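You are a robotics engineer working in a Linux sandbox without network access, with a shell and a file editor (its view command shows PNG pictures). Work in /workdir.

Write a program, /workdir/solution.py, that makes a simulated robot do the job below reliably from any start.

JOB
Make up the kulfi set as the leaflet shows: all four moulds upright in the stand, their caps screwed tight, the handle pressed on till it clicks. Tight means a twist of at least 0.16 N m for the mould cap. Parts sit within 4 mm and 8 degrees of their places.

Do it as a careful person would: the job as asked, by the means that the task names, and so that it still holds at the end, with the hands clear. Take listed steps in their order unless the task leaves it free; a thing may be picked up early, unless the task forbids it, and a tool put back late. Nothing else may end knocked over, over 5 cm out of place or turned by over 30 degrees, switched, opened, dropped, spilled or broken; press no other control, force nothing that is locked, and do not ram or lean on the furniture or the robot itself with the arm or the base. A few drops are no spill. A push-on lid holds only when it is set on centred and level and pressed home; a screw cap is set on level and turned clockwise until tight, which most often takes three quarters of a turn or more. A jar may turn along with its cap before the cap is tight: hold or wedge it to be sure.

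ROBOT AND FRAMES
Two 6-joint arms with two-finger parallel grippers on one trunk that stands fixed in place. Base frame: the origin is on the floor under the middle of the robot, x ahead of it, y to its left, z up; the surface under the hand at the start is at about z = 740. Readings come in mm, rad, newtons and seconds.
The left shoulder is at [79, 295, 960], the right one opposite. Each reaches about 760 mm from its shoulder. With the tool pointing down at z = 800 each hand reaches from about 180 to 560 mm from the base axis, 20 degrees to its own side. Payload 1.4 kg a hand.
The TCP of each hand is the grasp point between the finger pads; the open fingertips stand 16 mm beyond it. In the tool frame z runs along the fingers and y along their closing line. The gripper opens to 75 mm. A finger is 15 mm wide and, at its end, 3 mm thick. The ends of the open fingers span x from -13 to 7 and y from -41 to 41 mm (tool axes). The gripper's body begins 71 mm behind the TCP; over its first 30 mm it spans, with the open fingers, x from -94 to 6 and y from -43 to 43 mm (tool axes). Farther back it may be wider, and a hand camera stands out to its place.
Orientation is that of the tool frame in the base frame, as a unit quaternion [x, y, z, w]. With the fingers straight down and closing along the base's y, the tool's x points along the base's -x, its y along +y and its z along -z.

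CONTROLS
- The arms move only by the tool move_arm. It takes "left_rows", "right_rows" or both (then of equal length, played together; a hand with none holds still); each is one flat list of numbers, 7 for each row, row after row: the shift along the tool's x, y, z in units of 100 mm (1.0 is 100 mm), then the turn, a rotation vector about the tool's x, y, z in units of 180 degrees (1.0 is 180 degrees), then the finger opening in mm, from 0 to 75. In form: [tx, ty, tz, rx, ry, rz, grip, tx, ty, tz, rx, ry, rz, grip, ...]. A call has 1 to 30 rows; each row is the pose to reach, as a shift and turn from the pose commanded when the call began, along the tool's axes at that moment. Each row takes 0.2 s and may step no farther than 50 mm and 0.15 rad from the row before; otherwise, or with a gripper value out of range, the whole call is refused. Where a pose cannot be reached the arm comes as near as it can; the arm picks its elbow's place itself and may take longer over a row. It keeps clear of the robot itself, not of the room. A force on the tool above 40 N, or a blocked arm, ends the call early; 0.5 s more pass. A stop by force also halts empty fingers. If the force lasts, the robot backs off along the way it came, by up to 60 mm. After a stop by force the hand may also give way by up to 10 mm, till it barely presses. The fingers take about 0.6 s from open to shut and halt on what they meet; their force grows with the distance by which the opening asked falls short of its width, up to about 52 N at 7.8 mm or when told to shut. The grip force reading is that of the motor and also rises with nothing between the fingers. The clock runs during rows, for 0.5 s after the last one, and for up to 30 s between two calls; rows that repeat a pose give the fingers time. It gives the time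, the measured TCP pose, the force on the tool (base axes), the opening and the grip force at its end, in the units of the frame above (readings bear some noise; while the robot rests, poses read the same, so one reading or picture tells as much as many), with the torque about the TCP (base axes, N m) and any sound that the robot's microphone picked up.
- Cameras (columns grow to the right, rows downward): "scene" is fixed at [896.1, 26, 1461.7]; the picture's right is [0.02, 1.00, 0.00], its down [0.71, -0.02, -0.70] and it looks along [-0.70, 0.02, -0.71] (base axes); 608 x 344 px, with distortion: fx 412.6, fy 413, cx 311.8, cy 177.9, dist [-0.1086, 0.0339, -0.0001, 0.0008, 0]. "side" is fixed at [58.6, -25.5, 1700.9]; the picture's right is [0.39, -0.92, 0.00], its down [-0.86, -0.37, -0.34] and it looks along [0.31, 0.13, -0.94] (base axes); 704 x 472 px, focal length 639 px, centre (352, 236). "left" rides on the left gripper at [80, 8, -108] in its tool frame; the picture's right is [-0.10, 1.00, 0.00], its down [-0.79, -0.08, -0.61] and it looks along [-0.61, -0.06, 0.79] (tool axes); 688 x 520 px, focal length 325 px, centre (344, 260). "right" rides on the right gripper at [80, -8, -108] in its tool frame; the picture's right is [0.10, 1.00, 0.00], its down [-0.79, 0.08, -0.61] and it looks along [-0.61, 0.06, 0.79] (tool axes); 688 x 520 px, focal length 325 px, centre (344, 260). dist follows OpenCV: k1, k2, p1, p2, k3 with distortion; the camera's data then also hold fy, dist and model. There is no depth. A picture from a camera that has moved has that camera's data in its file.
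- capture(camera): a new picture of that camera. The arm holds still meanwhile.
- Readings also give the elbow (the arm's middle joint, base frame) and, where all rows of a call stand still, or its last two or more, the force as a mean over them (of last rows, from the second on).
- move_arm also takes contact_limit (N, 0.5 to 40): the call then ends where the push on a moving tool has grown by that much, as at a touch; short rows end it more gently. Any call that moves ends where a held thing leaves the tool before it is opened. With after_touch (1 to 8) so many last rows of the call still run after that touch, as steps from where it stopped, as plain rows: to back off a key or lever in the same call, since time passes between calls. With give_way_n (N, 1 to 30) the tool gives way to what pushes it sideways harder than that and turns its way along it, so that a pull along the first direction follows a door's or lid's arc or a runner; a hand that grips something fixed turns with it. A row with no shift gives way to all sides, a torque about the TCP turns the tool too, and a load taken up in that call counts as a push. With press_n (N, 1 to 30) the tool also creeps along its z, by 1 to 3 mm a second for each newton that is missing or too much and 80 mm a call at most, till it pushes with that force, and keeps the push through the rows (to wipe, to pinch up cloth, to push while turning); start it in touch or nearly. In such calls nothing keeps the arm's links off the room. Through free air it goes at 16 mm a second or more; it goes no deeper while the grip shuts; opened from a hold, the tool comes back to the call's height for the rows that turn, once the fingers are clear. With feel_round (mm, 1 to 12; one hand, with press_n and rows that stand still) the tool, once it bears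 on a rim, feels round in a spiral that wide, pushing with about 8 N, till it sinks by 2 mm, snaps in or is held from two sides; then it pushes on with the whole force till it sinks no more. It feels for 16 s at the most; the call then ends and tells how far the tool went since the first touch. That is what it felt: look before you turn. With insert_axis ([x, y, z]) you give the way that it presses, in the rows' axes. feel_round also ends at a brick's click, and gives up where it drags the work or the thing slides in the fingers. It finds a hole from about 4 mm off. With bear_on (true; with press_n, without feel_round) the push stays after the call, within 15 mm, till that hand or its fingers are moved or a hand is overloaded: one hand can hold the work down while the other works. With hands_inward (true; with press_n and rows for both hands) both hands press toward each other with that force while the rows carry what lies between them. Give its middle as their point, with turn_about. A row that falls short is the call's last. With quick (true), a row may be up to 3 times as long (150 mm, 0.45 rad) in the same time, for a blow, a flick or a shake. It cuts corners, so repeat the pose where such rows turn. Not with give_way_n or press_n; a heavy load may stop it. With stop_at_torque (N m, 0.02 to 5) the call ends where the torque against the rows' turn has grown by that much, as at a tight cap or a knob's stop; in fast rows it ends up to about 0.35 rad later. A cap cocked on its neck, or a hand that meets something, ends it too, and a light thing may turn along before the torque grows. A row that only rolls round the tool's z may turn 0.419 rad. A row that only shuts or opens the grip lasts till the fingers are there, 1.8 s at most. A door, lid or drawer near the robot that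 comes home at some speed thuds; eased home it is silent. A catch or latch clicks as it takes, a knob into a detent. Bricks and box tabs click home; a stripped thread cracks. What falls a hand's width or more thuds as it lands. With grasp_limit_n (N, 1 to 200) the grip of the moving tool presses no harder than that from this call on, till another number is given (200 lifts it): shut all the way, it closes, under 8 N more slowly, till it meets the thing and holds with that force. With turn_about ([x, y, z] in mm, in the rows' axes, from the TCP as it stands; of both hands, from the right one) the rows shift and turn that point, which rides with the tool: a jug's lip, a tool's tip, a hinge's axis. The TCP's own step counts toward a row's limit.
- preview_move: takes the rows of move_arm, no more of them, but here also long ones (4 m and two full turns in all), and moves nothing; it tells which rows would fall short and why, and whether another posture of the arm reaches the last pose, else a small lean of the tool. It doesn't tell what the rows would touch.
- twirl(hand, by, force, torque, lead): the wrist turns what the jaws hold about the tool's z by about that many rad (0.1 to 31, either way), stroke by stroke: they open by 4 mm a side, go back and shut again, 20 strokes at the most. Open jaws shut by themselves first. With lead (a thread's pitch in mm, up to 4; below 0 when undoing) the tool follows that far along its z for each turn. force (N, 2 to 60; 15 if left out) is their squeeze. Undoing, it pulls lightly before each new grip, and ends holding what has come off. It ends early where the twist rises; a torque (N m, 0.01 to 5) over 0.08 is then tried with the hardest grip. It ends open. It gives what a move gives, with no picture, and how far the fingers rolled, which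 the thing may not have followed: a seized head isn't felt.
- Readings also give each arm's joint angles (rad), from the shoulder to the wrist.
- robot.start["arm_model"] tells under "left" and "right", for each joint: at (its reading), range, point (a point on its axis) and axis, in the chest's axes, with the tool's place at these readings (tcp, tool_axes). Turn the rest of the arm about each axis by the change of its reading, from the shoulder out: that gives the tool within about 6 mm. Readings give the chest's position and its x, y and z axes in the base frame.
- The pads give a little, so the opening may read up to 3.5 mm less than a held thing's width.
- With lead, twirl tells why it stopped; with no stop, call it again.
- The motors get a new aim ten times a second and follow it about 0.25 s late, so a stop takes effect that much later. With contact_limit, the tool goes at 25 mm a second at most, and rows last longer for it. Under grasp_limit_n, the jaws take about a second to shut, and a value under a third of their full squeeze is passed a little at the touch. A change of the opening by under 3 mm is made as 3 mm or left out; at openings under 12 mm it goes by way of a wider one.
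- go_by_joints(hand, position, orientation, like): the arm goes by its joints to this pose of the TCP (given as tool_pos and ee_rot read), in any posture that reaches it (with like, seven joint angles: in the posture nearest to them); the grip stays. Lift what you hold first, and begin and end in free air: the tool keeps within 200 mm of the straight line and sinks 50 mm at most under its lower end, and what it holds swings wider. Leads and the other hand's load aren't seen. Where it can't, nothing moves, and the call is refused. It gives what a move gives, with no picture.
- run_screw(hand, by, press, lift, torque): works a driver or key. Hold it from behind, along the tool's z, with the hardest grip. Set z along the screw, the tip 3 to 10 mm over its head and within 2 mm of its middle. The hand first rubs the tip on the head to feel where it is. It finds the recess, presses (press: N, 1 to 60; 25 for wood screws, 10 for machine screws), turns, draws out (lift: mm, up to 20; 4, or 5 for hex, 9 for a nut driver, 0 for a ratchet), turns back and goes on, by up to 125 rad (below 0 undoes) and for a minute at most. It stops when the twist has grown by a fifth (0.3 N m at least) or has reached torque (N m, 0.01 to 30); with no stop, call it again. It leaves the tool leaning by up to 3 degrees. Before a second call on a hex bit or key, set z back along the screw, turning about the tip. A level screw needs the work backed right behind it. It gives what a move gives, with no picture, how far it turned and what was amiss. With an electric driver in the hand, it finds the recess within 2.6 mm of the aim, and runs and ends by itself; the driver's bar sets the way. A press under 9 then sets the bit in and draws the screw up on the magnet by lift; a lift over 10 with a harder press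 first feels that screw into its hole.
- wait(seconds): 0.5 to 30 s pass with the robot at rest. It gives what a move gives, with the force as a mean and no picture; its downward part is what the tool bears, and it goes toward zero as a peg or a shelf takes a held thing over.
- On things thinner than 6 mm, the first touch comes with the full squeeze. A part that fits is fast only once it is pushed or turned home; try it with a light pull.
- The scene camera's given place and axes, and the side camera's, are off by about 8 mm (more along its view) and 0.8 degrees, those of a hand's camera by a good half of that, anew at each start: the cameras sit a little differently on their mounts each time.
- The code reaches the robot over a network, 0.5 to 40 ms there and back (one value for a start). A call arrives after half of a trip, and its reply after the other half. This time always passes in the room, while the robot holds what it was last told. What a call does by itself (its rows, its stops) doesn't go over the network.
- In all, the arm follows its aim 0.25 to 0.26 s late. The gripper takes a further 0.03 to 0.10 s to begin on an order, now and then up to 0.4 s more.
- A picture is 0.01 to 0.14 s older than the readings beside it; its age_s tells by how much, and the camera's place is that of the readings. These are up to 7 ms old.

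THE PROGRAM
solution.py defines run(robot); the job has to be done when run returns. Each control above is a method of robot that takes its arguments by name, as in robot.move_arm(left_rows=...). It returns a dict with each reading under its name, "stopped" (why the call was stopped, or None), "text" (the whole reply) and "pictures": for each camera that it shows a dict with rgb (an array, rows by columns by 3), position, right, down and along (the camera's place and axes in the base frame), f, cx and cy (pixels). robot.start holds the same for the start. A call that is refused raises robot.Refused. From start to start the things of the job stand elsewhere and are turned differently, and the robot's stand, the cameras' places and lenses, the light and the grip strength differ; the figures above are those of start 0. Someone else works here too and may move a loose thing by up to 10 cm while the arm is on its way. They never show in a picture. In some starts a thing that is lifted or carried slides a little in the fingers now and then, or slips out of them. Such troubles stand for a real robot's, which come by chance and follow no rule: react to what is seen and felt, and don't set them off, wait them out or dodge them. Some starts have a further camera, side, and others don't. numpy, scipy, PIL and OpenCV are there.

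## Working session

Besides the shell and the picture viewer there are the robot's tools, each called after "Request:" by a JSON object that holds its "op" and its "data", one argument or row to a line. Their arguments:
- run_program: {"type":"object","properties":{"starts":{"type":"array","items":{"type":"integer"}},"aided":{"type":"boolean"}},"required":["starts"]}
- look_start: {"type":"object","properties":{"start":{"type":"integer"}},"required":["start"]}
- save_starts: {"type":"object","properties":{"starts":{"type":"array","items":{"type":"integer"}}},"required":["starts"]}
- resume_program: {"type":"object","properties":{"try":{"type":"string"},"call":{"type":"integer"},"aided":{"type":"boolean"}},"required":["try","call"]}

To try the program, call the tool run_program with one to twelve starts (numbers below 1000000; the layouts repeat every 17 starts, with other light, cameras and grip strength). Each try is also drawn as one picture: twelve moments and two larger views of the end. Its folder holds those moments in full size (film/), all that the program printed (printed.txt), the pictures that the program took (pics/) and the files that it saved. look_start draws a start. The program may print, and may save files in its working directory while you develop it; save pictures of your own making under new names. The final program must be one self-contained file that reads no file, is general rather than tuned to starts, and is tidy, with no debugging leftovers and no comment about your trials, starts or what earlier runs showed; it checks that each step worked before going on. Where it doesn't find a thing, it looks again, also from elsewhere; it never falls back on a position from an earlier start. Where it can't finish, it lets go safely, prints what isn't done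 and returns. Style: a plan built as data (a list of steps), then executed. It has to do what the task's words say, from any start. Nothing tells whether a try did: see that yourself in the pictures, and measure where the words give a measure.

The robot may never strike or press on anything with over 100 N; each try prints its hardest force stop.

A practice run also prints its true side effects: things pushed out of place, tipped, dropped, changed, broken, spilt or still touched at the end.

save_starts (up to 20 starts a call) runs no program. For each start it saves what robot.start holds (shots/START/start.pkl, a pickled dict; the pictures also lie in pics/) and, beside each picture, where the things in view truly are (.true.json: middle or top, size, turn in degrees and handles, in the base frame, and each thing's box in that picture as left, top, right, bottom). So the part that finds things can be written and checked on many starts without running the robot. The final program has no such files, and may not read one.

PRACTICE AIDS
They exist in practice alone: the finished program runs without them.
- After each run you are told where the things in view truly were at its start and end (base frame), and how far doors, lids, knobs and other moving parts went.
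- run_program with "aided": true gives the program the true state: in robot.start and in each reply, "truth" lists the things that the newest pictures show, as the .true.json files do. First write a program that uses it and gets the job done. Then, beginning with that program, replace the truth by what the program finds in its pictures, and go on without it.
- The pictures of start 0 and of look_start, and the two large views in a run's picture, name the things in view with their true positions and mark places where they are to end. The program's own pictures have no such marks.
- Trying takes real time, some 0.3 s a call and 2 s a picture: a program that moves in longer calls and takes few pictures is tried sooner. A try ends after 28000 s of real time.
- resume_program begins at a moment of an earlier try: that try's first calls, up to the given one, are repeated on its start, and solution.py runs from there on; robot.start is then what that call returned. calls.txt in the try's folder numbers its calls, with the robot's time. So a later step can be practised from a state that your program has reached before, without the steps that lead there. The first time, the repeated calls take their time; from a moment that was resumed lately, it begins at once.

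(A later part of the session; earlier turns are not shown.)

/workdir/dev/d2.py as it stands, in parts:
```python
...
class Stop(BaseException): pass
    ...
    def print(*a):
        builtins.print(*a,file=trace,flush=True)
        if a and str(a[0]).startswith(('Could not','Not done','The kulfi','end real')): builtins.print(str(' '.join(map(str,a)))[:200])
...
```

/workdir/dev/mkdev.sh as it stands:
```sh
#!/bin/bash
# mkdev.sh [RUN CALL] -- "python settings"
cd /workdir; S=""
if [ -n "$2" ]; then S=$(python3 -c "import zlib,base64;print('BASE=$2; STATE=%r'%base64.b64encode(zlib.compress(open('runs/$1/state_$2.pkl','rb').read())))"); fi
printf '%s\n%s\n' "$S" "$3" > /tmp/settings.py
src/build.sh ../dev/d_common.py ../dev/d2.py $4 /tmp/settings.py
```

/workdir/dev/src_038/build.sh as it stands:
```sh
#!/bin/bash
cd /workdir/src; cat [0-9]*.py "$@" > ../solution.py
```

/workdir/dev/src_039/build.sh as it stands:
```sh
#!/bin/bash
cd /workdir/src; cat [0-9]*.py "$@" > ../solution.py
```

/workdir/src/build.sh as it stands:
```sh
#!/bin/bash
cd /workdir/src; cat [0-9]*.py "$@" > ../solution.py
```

Request:
{"op": "run_program", "data": {
  "starts": [69,70,74,75,77,78,79,80,81,82,83,84],
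  "aided": true
}}

```text
start 69: the program ran to its end; ended at 0 s after 0 calls; force stops 0; side effects: none; picture: runs/039_start69/film.png
truly, at the start (base frame, mm): kulfi mould middle [398.0, 295.0, 768.0], turned -90.0 degrees; kulfi mould middle [398.0, 370.0, 768.0], turned -90.0 degrees; kulfi mould middle [533.0, 295.0, 768.0], turned -90.0 degrees; kulfi mould middle [533.0, 370.0, 768.0], turned -90.0 degrees; mould cap middle [519.0, -224.0, 757.0], turned -10.0 degrees; mould cap middle [525.0, -47.0, 760.0], turned 1.0 degrees; mould cap middle [433.0, -224.0, 757.0], turned 142.0 degrees; mould cap middle [389.0, -133.0, 760.0], turned -158.0 degrees; stand handle middle [362.0, 175.0, 763.0], turned 5.0 degrees; green kit board middle [465.0, 105.0, 750.0], turned -90.0 degrees; kulfi stand middle [515.0, 105.0, 779.0], turned -90.0 degrees
truly, at the end (base frame, mm): kulfi mould middle [398.0, 295.0, 768.0], turned -90.0 degrees; kulfi mould middle [398.0, 370.0, 768.0], turned -90.0 degrees; kulfi mould middle [533.0, 295.0, 768.0], turned -90.0 degrees; kulfi mould middle [533.0, 370.0, 768.0], turned -90.0 degrees; mould cap middle [519.0, -224.0, 757.0], turned -10.0 degrees; mould cap middle [525.0, -47.0, 760.0], turned 1.0 degrees; mould cap middle [433.0, -224.0, 757.0], turned 142.0 degrees; mould cap middle [389.0, -133.0, 760.0], turned -158.0 degrees; stand handle middle [362.0, 175.0, 763.0], turned 5.0 degrees; green kit board middle [465.0, 105.0, 750.0], turned -90.0 degrees; kulfi stand middle [515.0, 105.0, 779.0], turned -90.0 degrees
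Traceback (most recent call last):
  File "solution.py", line 1935, in run
    try: _run(robot)
         ~~~~^^^^^^^
  File "solution.py", line 1813, in run
    step.action(job, *step.arguments)
    ~~~~~~~~~~~^^^^^^^^^^^^^^^^^^^^^^
  File "solution.py", line 1925, in action
    n=BASE+len(robot.log); open(f'state_{n}.pkl','wb').write(dump_state(job))
                                                             ~~~~~~~~~~^^^^^
  File "solution.py", line 1858, in dump_state
    Pk(b).dump(({k:v for k,v in job.__dict__.items() if k not in ('arms','robot')},arms)); return b.getvalue()
    ~~~~~~~~~~^^^^^^^^^^^^^^^^^^^^^^^^^^^^^^^^^^^^^^^^^^^^^^^^^^^^^^^^^^^^^^^^^^^^^^^^^^^
_pickle.PicklingError: Can't pickle <class '<run_path>.Failed'>: import of module '<run_path>' failed
end real 0 calls 0

start 70: the program ran to its end; ended at 0 s after 0 calls; force stops 0; side effects: none; picture: runs/039_start70/film.png
truly, at the start (base frame, mm): kulfi mould middle [298.0, 245.0, 768.0], turned -90.0 degrees; kulfi mould middle [298.0, 320.0, 768.0], turned -90.0 degrees; kulfi mould middle [433.0, 245.0, 768.0], turned -90.0 degrees; kulfi mould middle [433.0, 320.0, 768.0], turned -90.0 degrees; mould cap middle [448.0, -177.0, 760.0], turned -131.0 degrees; mould cap middle [275.0, -216.0, 760.0], turned 147.0 degrees; mould cap middle [413.0, -88.0, 760.0], turned 152.0 degrees; mould cap middle [485.0, -277.0, 756.0], turned -31.0 degrees; stand handle middle [363.0, -272.0, 757.0], turned -83.0 degrees; green kit board middle [365.0, 55.0, 750.0], turned -90.0 degrees; kulfi stand middle [415.0, 55.0, 779.0], turned -90.0 degrees; kulfi set leaflet middle [649.0, -13.0, 873.0], turned -93.0 degrees
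truly, at the end (base frame, mm): kulfi mould middle [298.0, 245.0, 768.0], turned -90.0 degrees; kulfi mould middle [298.0, 320.0, 768.0], turned -90.0 degrees; kulfi mould middle [433.0, 245.0, 768.0], turned -90.0 degrees; kulfi mould middle [433.0, 320.0, 768.0], turned -90.0 degrees; mould cap middle [448.0, -177.0, 760.0], turned -131.0 degrees; mould cap middle [275.0, -216.0, 760.0], turned 147.0 degrees; mould cap middle [413.0, -88.0, 760.0], turned 152.0 degrees; mould cap middle [485.0, -277.0, 756.0], turned -31.0 degrees; stand handle middle [363.0, -272.0, 757.0], turned -83.0 degrees; green kit board middle [365.0, 55.0, 750.0], turned -90.0 degrees; kulfi stand middle [415.0, 55.0, 779.0], turned -90.0 degrees; kulfi set leaflet middle [649.0, -13.0, 873.0], turned -93.0 degrees
Traceback (most recent call last):
  File "solution.py", line 1935, in run
    try: _run(robot)
         ~~~~^^^^^^^
  File "solution.py", line 1813, in run
    step.action(job, *step.arguments)
    ~~~~~~~~~~~^^^^^^^^^^^^^^^^^^^^^^
  File "solution.py", line 1925, in action
    n=BASE+len(robot.log); open(f'state_{n}.pkl','wb').write(dump_state(job))
                                                             ~~~~~~~~~~^^^^^
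  File "solution.py", line 1858, in dump_state
    Pk(b).dump(({k:v for k,v in job.__dict__.items() if k not in ('arms','robot')},arms)); return b.getvalue()
    ~~~~~~~~~~^^^^^^^^^^^^^^^^^^^^^^^^^^^^^^^^^^^^^^^^^^^^^^^^^^^^^^^^^^^^^^^^^^^^^^^^^^^
_pickle.PicklingError: Can't pickle <class '<run_path>.Failed'>: import of module '<run_path>' failed
end real 0 calls 0

start 74: the program ran to its end; ended at 0 s after 0 calls; force stops 0; side effects: none; picture: runs/039_start74/film.png
truly, at the start (base frame, mm): kulfi mould middle [348.0, 245.0, 768.0], turned -90.0 degrees; kulfi mould middle [348.0, 320.0, 768.0], turned -90.0 degrees; kulfi mould middle [483.0, 245.0, 768.0], turned -90.0 degrees; kulfi mould middle [483.0, 320.0, 768.0], turned -90.0 degrees; mould cap middle [316.0, -50.0, 760.0], turned -131.0 degrees; mould cap middle [323.0, 82.0, 760.0], turned -172.0 degrees; mould cap middle [333.0, 162.0, 760.0], turned -131.0 degrees; mould cap middle [527.0, -136.0, 760.0], turned -48.0 degrees; stand handle middle [430.0, 163.0, 765.0], turned 89.0 degrees; green kit board middle [415.0, 55.0, 750.0], turned -90.0 degrees; kulfi stand middle [465.0, 55.0, 779.0], turned -90.0 degrees; kulfi set leaflet middle [698.0, 129.0, 873.0], turned -91.0 degrees
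truly, at the end (base frame, mm): kulfi mould middle [348.0, 245.0, 768.0], turned -90.0 degrees; kulfi mould middle [348.0, 320.0, 768.0], turned -90.0 degrees; kulfi mould middle [483.0, 245.0, 768.0], turned -90.0 degrees; kulfi mould middle [483.0, 320.0, 768.0], turned -90.0 degrees; mould cap middle [316.0, -50.0, 760.0], turned -131.0 degrees; mould cap middle [323.0, 82.0, 760.0], turned -172.0 degrees; mould cap middle [333.0, 162.0, 760.0], turned -131.0 degrees; mould cap middle [527.0, -136.0, 760.0], turned -48.0 degrees; stand handle middle [430.0, 163.0, 765.0], turned 89.0 degrees; green kit board middle [415.0, 55.0, 750.0], turned -90.0 degrees; kulfi stand middle [465.0, 55.0, 779.0], turned -90.0 degrees; kulfi set leaflet middle [698.0, 129.0, 873.0], turned -91.0 degrees
Traceback (most recent call last):
  File "solution.py", line 1935, in run
    try: _run(robot)
         ~~~~^^^^^^^
  File "solution.py", line 1813, in run
    step.action(job, *step.arguments)
    ~~~~~~~~~~~^^^^^^^^^^^^^^^^^^^^^^
  File "solution.py", line 1925, in action
    n=BASE+len(robot.log); open(f'state_{n}.pkl','wb').write(dump_state(job))
                                                             ~~~~~~~~~~^^^^^
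  File "solution.py", line 1858, in dump_state
    Pk(b).dump(({k:v for k,v in job.__dict__.items() if k not in ('arms','robot')},arms)); return b.getvalue()
    ~~~~~~~~~~^^^^^^^^^^^^^^^^^^^^^^^^^^^^^^^^^^^^^^^^^^^^^^^^^^^^^^^^^^^^^^^^^^^^^^^^^^^
_pickle.PicklingError: Can't pickle <class '<run_path>.Failed'>: import of module '<run_path>' failed
end real 0 calls 0

start 75: the program ran to its end; ended at 0 s after 0 calls; force stops 0; side effects: none; picture: runs/039_start75/film.png
truly, at the start (base frame, mm): kulfi mould middle [348.0, 195.0, 768.0], turned -90.0 degrees; kulfi mould middle [348.0, 270.0, 768.0], turned -90.0 degrees; kulfi mould middle [483.0, 195.0, 768.0], turned -90.0 degrees; kulfi mould middle [483.0, 270.0, 768.0], turned -90.0 degrees; mould cap middle [404.0, -281.0, 760.0], turned -155.0 degrees; mould cap middle [321.0, -294.0, 760.0], turned 134.0 degrees; mould cap middle [423.0, -169.0, 760.0], turned 65.0 degrees; mould cap middle [575.0, -265.0, 757.0], turned 47.0 degrees; stand handle middle [317.0, 14.0, 763.0], turned -99.0 degrees; green kit board middle [415.0, 5.0, 750.0], turned -90.0 degrees; kulfi stand middle [465.0, 5.0, 779.0], turned -90.0 degrees; kulfi set leaflet middle [715.0, 20.0, 873.0], turned -79.0 degrees
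truly, at the end (base frame, mm): kulfi mould middle [348.0, 195.0, 768.0], turned -90.0 degrees; kulfi mould middle [348.0, 270.0, 768.0], turned -90.0 degrees; kulfi mould middle [483.0, 195.0, 768.0], turned -90.0 degrees; kulfi mould middle [483.0, 270.0, 768.0], turned -90.0 degrees; mould cap middle [404.0, -281.0, 760.0], turned -155.0 degrees; mould cap middle [321.0, -294.0, 760.0], turned 134.0 degrees; mould cap middle [423.0, -169.0, 760.0], turned 65.0 degrees; mould cap middle [575.0, -265.0, 757.0], turned 47.0 degrees; stand handle middle [317.0, 14.0, 763.0], turned -99.0 degrees; green kit board middle [415.0, 5.0, 750.0], turned -90.0 degrees; kulfi stand middle [465.0, 5.0, 779.0], turned -90.0 degrees; kulfi set leaflet middle [715.0, 20.0, 873.0], turned -79.0 degrees
Traceback (most recent call last):
  File "solution.py", line 1935, in run
    try: _run(robot)
         ~~~~^^^^^^^
  File "solution.py", line 1813, in run
    step.action(job, *step.arguments)
    ~~~~~~~~~~~^^^^^^^^^^^^^^^^^^^^^^
  File "solution.py", line 1925, in action
    n=BASE+len(robot.log); open(f'state_{n}.pkl','wb').write(dump_state(job))
                                                             ~~~~~~~~~~^^^^^
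  File "solution.py", line 1858, in dump_state
    Pk(b).dump(({k:v for k,v in job.__dict__.items() if k not in ('arms','robot')},arms)); return b.getvalue()
    ~~~~~~~~~~^^^^^^^^^^^^^^^^^^^^^^^^^^^^^^^^^^^^^^^^^^^^^^^^^^^^^^^^^^^^^^^^^^^^^^^^^^^
_pickle.PicklingError: Can't pickle <class '<run_path>.Failed'>: import of module '<run_path>' failed
end real 0 calls 0

start 77: the program ran to its end; ended at 0 s after 0 calls; force stops 0; side effects: none; picture: runs/039_start77/film.png
truly, at the start (base frame, mm): kulfi mould middle [348.0, 295.0, 768.0], turned -90.0 degrees; kulfi mould middle [348.0, 370.0, 768.0], turned -90.0 degrees; kulfi mould middle [483.0, 295.0, 768.0], turned -90.0 degrees; kulfi mould middle [483.0, 370.0, 768.0], turned -90.0 degrees; mould cap middle [502.0, -45.0, 760.0], turned -50.0 degrees; mould cap middle [397.0, -27.0, 760.0], turned -112.0 degrees; mould cap middle [496.0, -223.0, 758.0], turned 63.0 degrees; mould cap middle [330.0, -155.0, 760.0], turned -174.0 degrees; stand handle middle [543.0, -124.0, 759.0], turned -78.0 degrees; green kit board middle [415.0, 105.0, 750.0], turned -90.0 degrees; kulfi stand middle [465.0, 105.0, 779.0], turned -90.0 degrees; kulfi set leaflet middle [685.0, 175.0, 873.0], turned -92.0 degrees
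truly, at the end (base frame, mm): kulfi mould middle [348.0, 295.0, 768.0], turned -90.0 degrees; kulfi mould middle [348.0, 370.0, 768.0], turned -90.0 degrees; kulfi mould middle [483.0, 295.0, 768.0], turned -90.0 degrees; kulfi mould middle [483.0, 370.0, 768.0], turned -90.0 degrees; mould cap middle [502.0, -45.0, 760.0], turned -50.0 degrees; mould cap middle [397.0, -27.0, 760.0], turned -112.0 degrees; mould cap middle [496.0, -223.0, 758.0], turned 63.0 degrees; mould cap middle [330.0, -155.0, 760.0], turned -174.0 degrees; stand handle middle [543.0, -124.0, 759.0], turned -78.0 degrees; green kit board middle [415.0, 105.0, 750.0], turned -90.0 degrees; kulfi stand middle [465.0, 105.0, 779.0], turned -90.0 degrees; kulfi set leaflet middle [685.0, 175.0, 873.0], turned -92.0 degrees
Traceback (most recent call last):
  File "solution.py", line 1935, in run
    try: _run(robot)
         ~~~~^^^^^^^
  File "solution.py", line 1813, in run
    step.action(job, *step.arguments)
    ~~~~~~~~~~~^^^^^^^^^^^^^^^^^^^^^^
  File "solution.py", line 1925, in action
    n=BASE+len(robot.log); open(f'state_{n}.pkl','wb').write(dump_state(job))
                                                             ~~~~~~~~~~^^^^^
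  File "solution.py", line 1858, in dump_state
    Pk(b).dump(({k:v for k,v in job.__dict__.items() if k not in ('arms','robot')},arms)); return b.getvalue()
    ~~~~~~~~~~^^^^^^^^^^^^^^^^^^^^^^^^^^^^^^^^^^^^^^^^^^^^^^^^^^^^^^^^^^^^^^^^^^^^^^^^^^^
_pickle.PicklingError: Can't pickle <class '<run_path>.Failed'>: import of module '<run_path>' failed
end real 0 calls 0

start 78: the program ran to its end; ended at 0 s after 0 calls; force stops 0; side effects: none; picture: runs/039_start78/film.png
truly, at the start (base frame, mm): kulfi mould middle [248.0, 245.0, 768.0], turned -90.0 degrees; kulfi mould middle [248.0, 320.0, 768.0], turned -90.0 degrees; kulfi mould middle [383.0, 245.0, 768.0], turned -90.0 degrees; kulfi mould middle [383.0, 320.0, 768.0], turned -90.0 degrees; mould cap middle [339.0, -154.0, 760.0], turned 120.0 degrees; mould cap middle [223.0, 73.0, 760.0], turned 141.0 degrees; mould cap middle [225.0, -203.0, 760.0], turned 156.0 degrees; mould cap middle [340.0, -69.0, 760.0], turned -167.0 degrees; stand handle middle [210.0, -12.0, 763.0], turned -60.0 degrees; kulfi stand middle [365.0, 55.0, 779.0], turned -90.0 degrees; green kit board middle [315.0, 55.0, 750.0], turned -90.0 degrees; kulfi set leaflet middle [609.0, 139.0, 873.0], turned -94.0 degrees
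truly, at the end (base frame, mm): kulfi mould middle [248.0, 245.0, 768.0], turned -90.0 degrees; kulfi mould middle [248.0, 320.0, 768.0], turned -90.0 degrees; kulfi mould middle [383.0, 245.0, 768.0], turned -90.0 degrees; kulfi mould middle [383.0, 320.0, 768.0], turned -90.0 degrees; mould cap middle [339.0, -154.0, 760.0], turned 120.0 degrees; mould cap middle [223.0, 73.0, 760.0], turned 141.0 degrees; mould cap middle [225.0, -203.0, 760.0], turned 156.0 degrees; mould cap middle [340.0, -69.0, 760.0], turned -167.0 degrees; stand handle middle [210.0, -12.0, 763.0], turned -60.0 degrees; kulfi stand middle [365.0, 55.0, 779.0], turned -90.0 degrees; green kit board middle [315.0, 55.0, 750.0], turned -90.0 degrees; kulfi set leaflet middle [609.0, 139.0, 873.0], turned -94.0 degrees
Traceback (most recent call last):
  File "solution.py", line 1935, in run
    try: _run(robot)
         ~~~~^^^^^^^
  File "solution.py", line 1813, in run
    step.action(job, *step.arguments)
    ~~~~~~~~~~~^^^^^^^^^^^^^^^^^^^^^^
  File "solution.py", line 1925, in action
    n=BASE+len(robot.log); open(f'state_{n}.pkl','wb').write(dump_state(job))
                                                             ~~~~~~~~~~^^^^^
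  File "solution.py", line 1858, in dump_state
    Pk(b).dump(({k:v for k,v in job.__dict__.items() if k not in ('arms','robot')},arms)); return b.getvalue()
    ~~~~~~~~~~^^^^^^^^^^^^^^^^^^^^^^^^^^^^^^^^^^^^^^^^^^^^^^^^^^^^^^^^^^^^^^^^^^^^^^^^^^^
_pickle.PicklingError: Can't pickle <class '<run_path>.Failed'>: import of module '<run_path>' failed
end real 0 calls 0

start 79: the program ran to its end; ended at 0 s after 0 calls; force stops 0; side effects: none; picture: runs/039_start79/film.png
truly, at the start (base frame, mm): kulfi mould middle [348.0, 145.0, 768.0], turned -90.0 degrees; kulfi mould middle [348.0, 220.0, 768.0], turned -90.0 degrees; kulfi mould middle [483.0, 145.0, 768.0], turned -90.0 degrees; kulfi mould middle [483.0, 220.0, 768.0], turned -90.0 degrees; mould cap middle [382.0, -184.0, 760.0], turned -2.0 degrees; mould cap middle [494.0, -291.0, 760.0], turned -65.0 degrees; mould cap middle [317.0, -82.0, 760.0], turned -28.0 degrees; mould cap middle [340.0, -329.0, 760.0], turned -96.0 degrees; stand handle middle [421.0, -373.0, 757.0], turned 135.0 degrees; green kit board middle [415.0, -45.0, 750.0], turned -90.0 degrees; kulfi stand middle [465.0, -45.0, 779.0], turned -90.0 degrees; kulfi set leaflet middle [706.0, -82.0, 873.0], turned -90.0 degrees
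truly, at the end (base frame, mm): kulfi mould middle [348.0, 145.0, 768.0], turned -90.0 degrees; kulfi mould middle [348.0, 220.0, 768.0], turned -90.0 degrees; kulfi mould middle [483.0, 145.0, 768.0], turned -90.0 degrees; kulfi mould middle [483.0, 220.0, 768.0], turned -90.0 degrees; mould cap middle [382.0, -184.0, 760.0], turned -2.0 degrees; mould cap middle [494.0, -291.0, 760.0], turned -65.0 degrees; mould cap middle [317.0, -82.0, 760.0], turned -28.0 degrees; mould cap middle [340.0, -329.0, 760.0], turned -96.0 degrees; stand handle middle [421.0, -373.0, 757.0], turned 135.0 degrees; green kit board middle [415.0, -45.0, 750.0], turned -90.0 degrees; kulfi stand middle [465.0, -45.0, 779.0], turned -90.0 degrees; kulfi set leaflet middle [706.0, -82.0, 873.0], turned -90.0 degrees
Traceback (most recent call last):
  File "solution.py", line 1935, in run
    try: _run(robot)
         ~~~~^^^^^^^
  File "solution.py", line 1813, in run
    step.action(job, *step.arguments)
    ~~~~~~~~~~~^^^^^^^^^^^^^^^^^^^^^^
  File "solution.py", line 1925, in action
    n=BASE+len(robot.log); open(f'state_{n}.pkl','wb').write(dump_state(job))
                                                             ~~~~~~~~~~^^^^^
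  File "solution.py", line 1858, in dump_state
    Pk(b).dump(({k:v for k,v in job.__dict__.items() if k not in ('arms','robot')},arms)); return b.getvalue()
    ~~~~~~~~~~^^^^^^^^^^^^^^^^^^^^^^^^^^^^^^^^^^^^^^^^^^^^^^^^^^^^^^^^^^^^^^^^^^^^^^^^^^^
_pickle.PicklingError: Can't pickle <class '<run_path>.Failed'>: import of module '<run_path>' failed
end real 0 calls 0

start 80: the program ran to its end; ended at 0 s after 0 calls; force stops 0; side effects: none; picture: runs/039_start80/film.png
truly, at the start (base frame, mm): kulfi mould middle [398.0, 195.0, 768.0], turned -90.0 degrees; kulfi mould middle [398.0, 270.0, 768.0], turned -90.0 degrees; kulfi mould middle [533.0, 195.0, 768.0], turned -90.0 degrees; kulfi mould middle [533.0, 270.0, 768.0], turned -90.0 degrees; mould cap middle [384.0, -128.0, 760.0], turned -42.0 degrees; mould cap middle [369.0, -305.0, 760.0], turned 53.0 degrees; mould cap middle [368.0, -43.0, 760.0], turned 28.0 degrees; mould cap middle [529.0, -231.0, 760.0], turned -69.0 degrees; stand handle middle [428.0, -233.0, 763.0], turned -80.0 degrees; green kit board middle [465.0, 5.0, 750.0], turned -90.0 degrees; kulfi stand middle [515.0, 5.0, 779.0], turned -90.0 degrees
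truly, at the end (base frame, mm): kulfi mould middle [398.0, 195.0, 768.0], turned -90.0 degrees; kulfi mould middle [398.0, 270.0, 768.0], turned -90.0 degrees; kulfi mould middle [533.0, 195.0, 768.0], turned -90.0 degrees; kulfi mould middle [533.0, 270.0, 768.0], turned -90.0 degrees; mould cap middle [384.0, -128.0, 760.0], turned -42.0 degrees; mould cap middle [369.0, -305.0, 760.0], turned 53.0 degrees; mould cap middle [368.0, -43.0, 760.0], turned 28.0 degrees; mould cap middle [529.0, -231.0, 760.0], turned -69.0 degrees; stand handle middle [428.0, -233.0, 763.0], turned -80.0 degrees; green kit board middle [465.0, 5.0, 750.0], turned -90.0 degrees; kulfi stand middle [515.0, 5.0, 779.0], turned -90.0 degrees
Traceback (most recent call last):
  File "solution.py", line 1935, in run
    try: _run(robot)
         ~~~~^^^^^^^
  File "solution.py", line 1813, in run
    step.action(job, *step.arguments)
    ~~~~~~~~~~~^^^^^^^^^^^^^^^^^^^^^^
  File "solution.py", line 1925, in action
    n=BASE+len(robot.log); open(f'state_{n}.pkl','wb').write(dump_state(job))
                                                             ~~~~~~~~~~^^^^^
  File "solution.py", line 1858, in dump_state
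    Pk(b).dump(({k:v for k,v in job.__dict__.items() if k not in ('arms','robot')},arms)); return b.getvalue()
    ~~~~~~~~~~^^^^^^^^^^^^^^^^^^^^^^^^^^^^^^^^^^^^^^^^^^^^^^^^^^^^^^^^^^^^^^^^^^^^^^^^^^^
_pickle.PicklingError: Can't pickle <class '<run_path>.Failed'>: import of module '<run_path>' failed
end real 0 calls 0

start 81: the program ran to its end; ended at 0 s after 0 calls; force stops 0; side effects: none; picture: runs/039_start81/film.png
truly, at the start (base frame, mm): kulfi mould middle [298.0, 195.0, 768.0], turned -90.0 degrees; kulfi mould middle [298.0, 270.0, 768.0], turned -90.0 degrees; kulfi mould middle [433.0, 195.0, 768.0], turned -90.0 degrees; kulfi mould middle [433.0, 270.0, 768.0], turned -90.0 degrees; mould cap middle [345.0, -321.0, 759.0], turned 83.0 degrees; mould cap middle [271.0, -46.0, 760.0], turned -27.0 degrees; mould cap middle [378.0, -134.0, 760.0], turned -124.0 degrees; mould cap middle [418.0, -248.0, 760.0], turned 5.0 degrees; stand handle middle [263.0, -215.0, 763.0], turned -143.0 degrees; green kit board middle [365.0, 5.0, 750.0], turned -90.0 degrees; kulfi stand middle [415.0, 5.0, 779.0], turned -90.0 degrees; kulfi set leaflet middle [643.0, 67.0, 873.0], turned -85.0 degrees
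truly, at the end (base frame, mm): kulfi mould middle [298.0, 195.0, 768.0], turned -90.0 degrees; kulfi mould middle [298.0, 270.0, 768.0], turned -90.0 degrees; kulfi mould middle [433.0, 195.0, 768.0], turned -90.0 degrees; kulfi mould middle [433.0, 270.0, 768.0], turned -90.0 degrees; mould cap middle [345.0, -321.0, 759.0], turned 83.0 degrees; mould cap middle [271.0, -46.0, 760.0], turned -27.0 degrees; mould cap middle [378.0, -134.0, 760.0], turned -124.0 degrees; mould cap middle [418.0, -248.0, 760.0], turned 5.0 degrees; stand handle middle [263.0, -215.0, 763.0], turned -143.0 degrees; green kit board middle [365.0, 5.0, 750.0], turned -90.0 degrees; kulfi stand middle [415.0, 5.0, 779.0], turned -90.0 degrees; kulfi set leaflet middle [643.0, 67.0, 873.0], turned -85.0 degrees
Traceback (most recent call last):
  File "solution.py", line 1935, in run
    try: _run(robot)
         ~~~~^^^^^^^
  File "solution.py", line 1813, in run
    step.action(job, *step.arguments)
    ~~~~~~~~~~~^^^^^^^^^^^^^^^^^^^^^^
  File "solution.py", line 1925, in action
    n=BASE+len(robot.log); open(f'state_{n}.pkl','wb').write(dump_state(job))
                                                             ~~~~~~~~~~^^^^^
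  File "solution.py", line 1858, in dump_state
    Pk(b).dump(({k:v for k,v in job.__dict__.items() if k not in ('arms','robot')},arms)); return b.getvalue()
    ~~~~~~~~~~^^^^^^^^^^^^^^^^^^^^^^^^^^^^^^^^^^^^^^^^^^^^^^^^^^^^^^^^^^^^^^^^^^^^^^^^^^^
_pickle.PicklingError: Can't pickle <class '<run_path>.Failed'>: import of module '<run_path>' failed
end real 0 calls 0

start 82: the program ran to its end; ended at 0 s after 0 calls; force stops 0; side effects: none; picture: runs/039_start82/film.png
truly, at the start (base frame, mm): kulfi mould middle [398.0, 195.0, 768.0], turned -90.0 degrees; kulfi mould middle [398.0, 270.0, 768.0], turned -90.0 degrees; kulfi mould middle [533.0, 195.0, 768.0], turned -90.0 degrees; kulfi mould middle [533.0, 270.0, 768.0], turned -90.0 degrees; mould cap middle [465.0, -277.0, 760.0], turned 66.0 degrees; mould cap middle [381.0, -70.0, 760.0], turned 39.0 degrees; mould cap middle [574.0, -140.0, 760.0], turned 143.0 degrees; mould cap middle [540.0, -287.0, 760.0], turned -90.0 degrees; stand handle middle [615.0, -293.0, 758.0], turned 1.0 degrees; green kit board middle [465.0, 5.0, 750.0], turned -90.0 degrees; kulfi stand middle [515.0, 5.0, 779.0], turned -90.0 degrees
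truly, at the end (base frame, mm): kulfi mould middle [398.0, 195.0, 768.0], turned -90.0 degrees; kulfi mould middle [398.0, 270.0, 768.0], turned -90.0 degrees; kulfi mould middle [533.0, 195.0, 768.0], turned -90.0 degrees; kulfi mould middle [533.0, 270.0, 768.0], turned -90.0 degrees; mould cap middle [465.0, -277.0, 760.0], turned 66.0 degrees; mould cap middle [381.0, -70.0, 760.0], turned 39.0 degrees; mould cap middle [574.0, -140.0, 760.0], turned 143.0 degrees; mould cap middle [540.0, -287.0, 760.0], turned -90.0 degrees; stand handle middle [615.0, -293.0, 758.0], turned 1.0 degrees; green kit board middle [465.0, 5.0, 750.0], turned -90.0 degrees; kulfi stand middle [515.0, 5.0, 779.0], turned -90.0 degrees
Traceback (most recent call last):
  File "solution.py", line 1935, in run
    try: _run(robot)
         ~~~~^^^^^^^
  File "solution.py", line 1813, in run
    step.action(job, *step.arguments)
    ~~~~~~~~~~~^^^^^^^^^^^^^^^^^^^^^^
  File "solution.py", line 1925, in action
    n=BASE+len(robot.log); open(f'state_{n}.pkl','wb').write(dump_state(job))
                                                             ~~~~~~~~~~^^^^^
  File "solution.py", line 1858, in dump_state
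    Pk(b).dump(({k:v for k,v in job.__dict__.items() if k not in ('arms','robot')},arms)); return b.getvalue()
    ~~~~~~~~~~^^^^^^^^^^^^^^^^^^^^^^^^^^^^^^^^^^^^^^^^^^^^^^^^^^^^^^^^^^^^^^^^^^^^^^^^^^^
_pickle.PicklingError: Can't pickle <class '<run_path>.Failed'>: import of module '<run_path>' failed
end real 0 calls 0

start 83: the program ran to its end; ended at 0 s after 0 calls; force stops 0; side effects: none; picture: runs/039_start83/film.png
truly, at the start (base frame, mm): kulfi mould middle [348.0, 245.0, 768.0], turned -90.0 degrees; kulfi mould middle [348.0, 320.0, 768.0], turned -90.0 degrees; kulfi mould middle [483.0, 245.0, 768.0], turned -90.0 degrees; kulfi mould middle [483.0, 320.0, 768.0], turned -90.0 degrees; mould cap middle [359.0, -100.0, 760.0], turned 70.0 degrees; mould cap middle [465.0, -133.0, 760.0], turned 164.0 degrees; mould cap middle [344.0, -241.0, 760.0], turned -127.0 degrees; mould cap middle [461.0, -274.0, 757.0], turned 18.0 degrees; stand handle middle [323.0, -17.0, 763.0], turned 98.0 degrees; green kit board middle [415.0, 55.0, 750.0], turned -90.0 degrees; kulfi stand middle [465.0, 55.0, 779.0], turned -90.0 degrees; kulfi set leaflet middle [707.0, 13.0, 873.0], turned -96.0 degrees
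truly, at the end (base frame, mm): kulfi mould middle [348.0, 245.0, 768.0], turned -90.0 degrees; kulfi mould middle [348.0, 320.0, 768.0], turned -90.0 degrees; kulfi mould middle [483.0, 245.0, 768.0], turned -90.0 degrees; kulfi mould middle [483.0, 320.0, 768.0], turned -90.0 degrees; mould cap middle [359.0, -100.0, 760.0], turned 70.0 degrees; mould cap middle [465.0, -133.0, 760.0], turned 164.0 degrees; mould cap middle [344.0, -241.0, 760.0], turned -127.0 degrees; mould cap middle [461.0, -274.0, 757.0], turned 18.0 degrees; stand handle middle [323.0, -17.0, 763.0], turned 98.0 degrees; green kit board middle [415.0, 55.0, 750.0], turned -90.0 degrees; kulfi stand middle [465.0, 55.0, 779.0], turned -90.0 degrees; kulfi set leaflet middle [707.0, 13.0, 873.0], turned -96.0 degrees
Traceback (most recent call last):
  File "solution.py", line 1935, in run
    try: _run(robot)
         ~~~~^^^^^^^
  File "solution.py", line 1813, in run
    step.action(job, *step.arguments)
    ~~~~~~~~~~~^^^^^^^^^^^^^^^^^^^^^^
  File "solution.py", line 1925, in action
    n=BASE+len(robot.log); open(f'state_{n}.pkl','wb').write(dump_state(job))
                                                             ~~~~~~~~~~^^^^^
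  File "solution.py", line 1858, in dump_state
    Pk(b).dump(({k:v for k,v in job.__dict__.items() if k not in ('arms','robot')},arms)); return b.getvalue()
    ~~~~~~~~~~^^^^^^^^^^^^^^^^^^^^^^^^^^^^^^^^^^^^^^^^^^^^^^^^^^^^^^^^^^^^^^^^^^^^^^^^^^^
_pickle.PicklingError: Can't pickle <class '<run_path>.Failed'>: import of module '<run_path>' failed
end real 0 calls 0

start 84: the program ran to its end; ended at 0 s after 0 calls; force stops 0; side effects: none; picture: runs/039_start84/film.png
truly, at the start (base frame, mm): kulfi mould middle [248.0, 145.0, 768.0], turned -90.0 degrees; kulfi mould middle [248.0, 220.0, 768.0], turned -90.0 degrees; kulfi mould middle [383.0, 145.0, 768.0], turned -90.0 degrees; kulfi mould middle [383.0, 220.0, 768.0], turned -90.0 degrees; mould cap middle [262.0, -322.0, 760.0], turned -94.0 degrees; mould cap middle [482.0, -354.0, 755.0], turned -81.0 degrees; mould cap middle [220.0, -176.0, 760.0], turned -82.0 degrees; mould cap middle [356.0, -355.0, 760.0], turned -134.0 degrees; stand handle middle [432.0, -209.0, 763.0], turned 6.0 degrees; kulfi stand middle [365.0, -45.0, 779.0], turned -90.0 degrees; green kit board middle [315.0, -45.0, 750.0], turned -90.0 degrees; kulfi set leaflet middle [614.0, -25.0, 873.0], turned -96.0 degrees
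truly, at the end (base frame, mm): kulfi mould middle [248.0, 145.0, 768.0], turned -90.0 degrees; kulfi mould middle [248.0, 220.0, 768.0], turned -90.0 degrees; kulfi mould middle [383.0, 145.0, 768.0], turned -90.0 degrees; kulfi mould middle [383.0, 220.0, 768.0], turned -90.0 degrees; mould cap middle [262.0, -322.0, 760.0], turned -94.0 degrees; mould cap middle [482.0, -354.0, 755.0], turned -81.0 degrees; mould cap middle [220.0, -176.0, 760.0], turned -82.0 degrees; mould cap middle [356.0, -355.0, 760.0], turned -134.0 degrees; stand handle middle [432.0, -209.0, 763.0], turned 6.0 degrees; kulfi stand middle [365.0, -45.0, 779.0], turned -90.0 degrees; green kit board middle [315.0, -45.0, 750.0], turned -90.0 degrees; kulfi set leaflet middle [614.0, -25.0, 873.0], turned -96.0 degrees
Traceback (most recent call last):
  File "solution.py", line 1935, in run
    try: _run(robot)
         ~~~~^^^^^^^
  File "solution.py", line 1813, in run
    step.action(job, *step.arguments)
    ~~~~~~~~~~~^^^^^^^^^^^^^^^^^^^^^^
  File "solution.py", line 1925, in action
    n=BASE+len(robot.log); open(f'state_{n}.pkl','wb').write(dump_state(job))
                                                             ~~~~~~~~~~^^^^^
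  File "solution.py", line 1858, in dump_state
    Pk(b).dump(({k:v for k,v in job.__dict__.items() if k not in ('arms','robot')},arms)); return b.getvalue()
    ~~~~~~~~~~^^^^^^^^^^^^^^^^^^^^^^^^^^^^^^^^^^^^^^^^^^^^^^^^^^^^^^^^^^^^^^^^^^^^^^^^^^^
_pickle.PicklingError: Can't pickle <class '<run_path>.Failed'>: import of module '<run_path>' failed
end real 0 calls 0
```

```bash
cd /workdir && sed -i "s/if k not in ('arms','robot')/if k not in ('arms','robot','troubles')/" dev/d2.py && cat > dev/smoke.py <<'EOF'
# runs solution.py against a logged run's replies (in order) as far as they fit.  smoke.py RUN
import sys,os,pickle,runpy,cv2,tempfile
run=sys.argv[1]; L=pickle.load(open(f'/workdir/runs/{run}/log.pkl','rb')); most=int(sys.argv[2]) if len(sys.argv)>2 else 70
class End(BaseException): pass
class R:
    class Refused(Exception): pass
    start=pickle.load(open(f"/workdir/shots/{int(run.split('start')[1])%17}/start.pkl",'rb')); i=0
    def __getattr__(s,name):
        def f(**k):
            if s.i>=min(most,len(L)) or L[s.i][0]!=name or set(k)!=set(L[s.i][1]): raise End(s.i)
            r=L[s.i][2]; s.i+=1
            for p in r.get('pictures',{}).values(): p['rgb']=cv2.imdecode(p['rgb'],1)[...,::-1].copy()
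            return r
        return f
os.chdir(tempfile.mkdtemp())
try: runpy.run_path('/workdir/solution.py')['run'](R())
except End as e: print('replayed',e,'calls')
EOF
dev/mkdev.sh "" "" "VERBOSE=True"; python3 dev/smoke.py 038_start59 120; python3 dev/smoke.py 038_start52 120
```

```text
replayed 4 calls
replayed 120 calls
```

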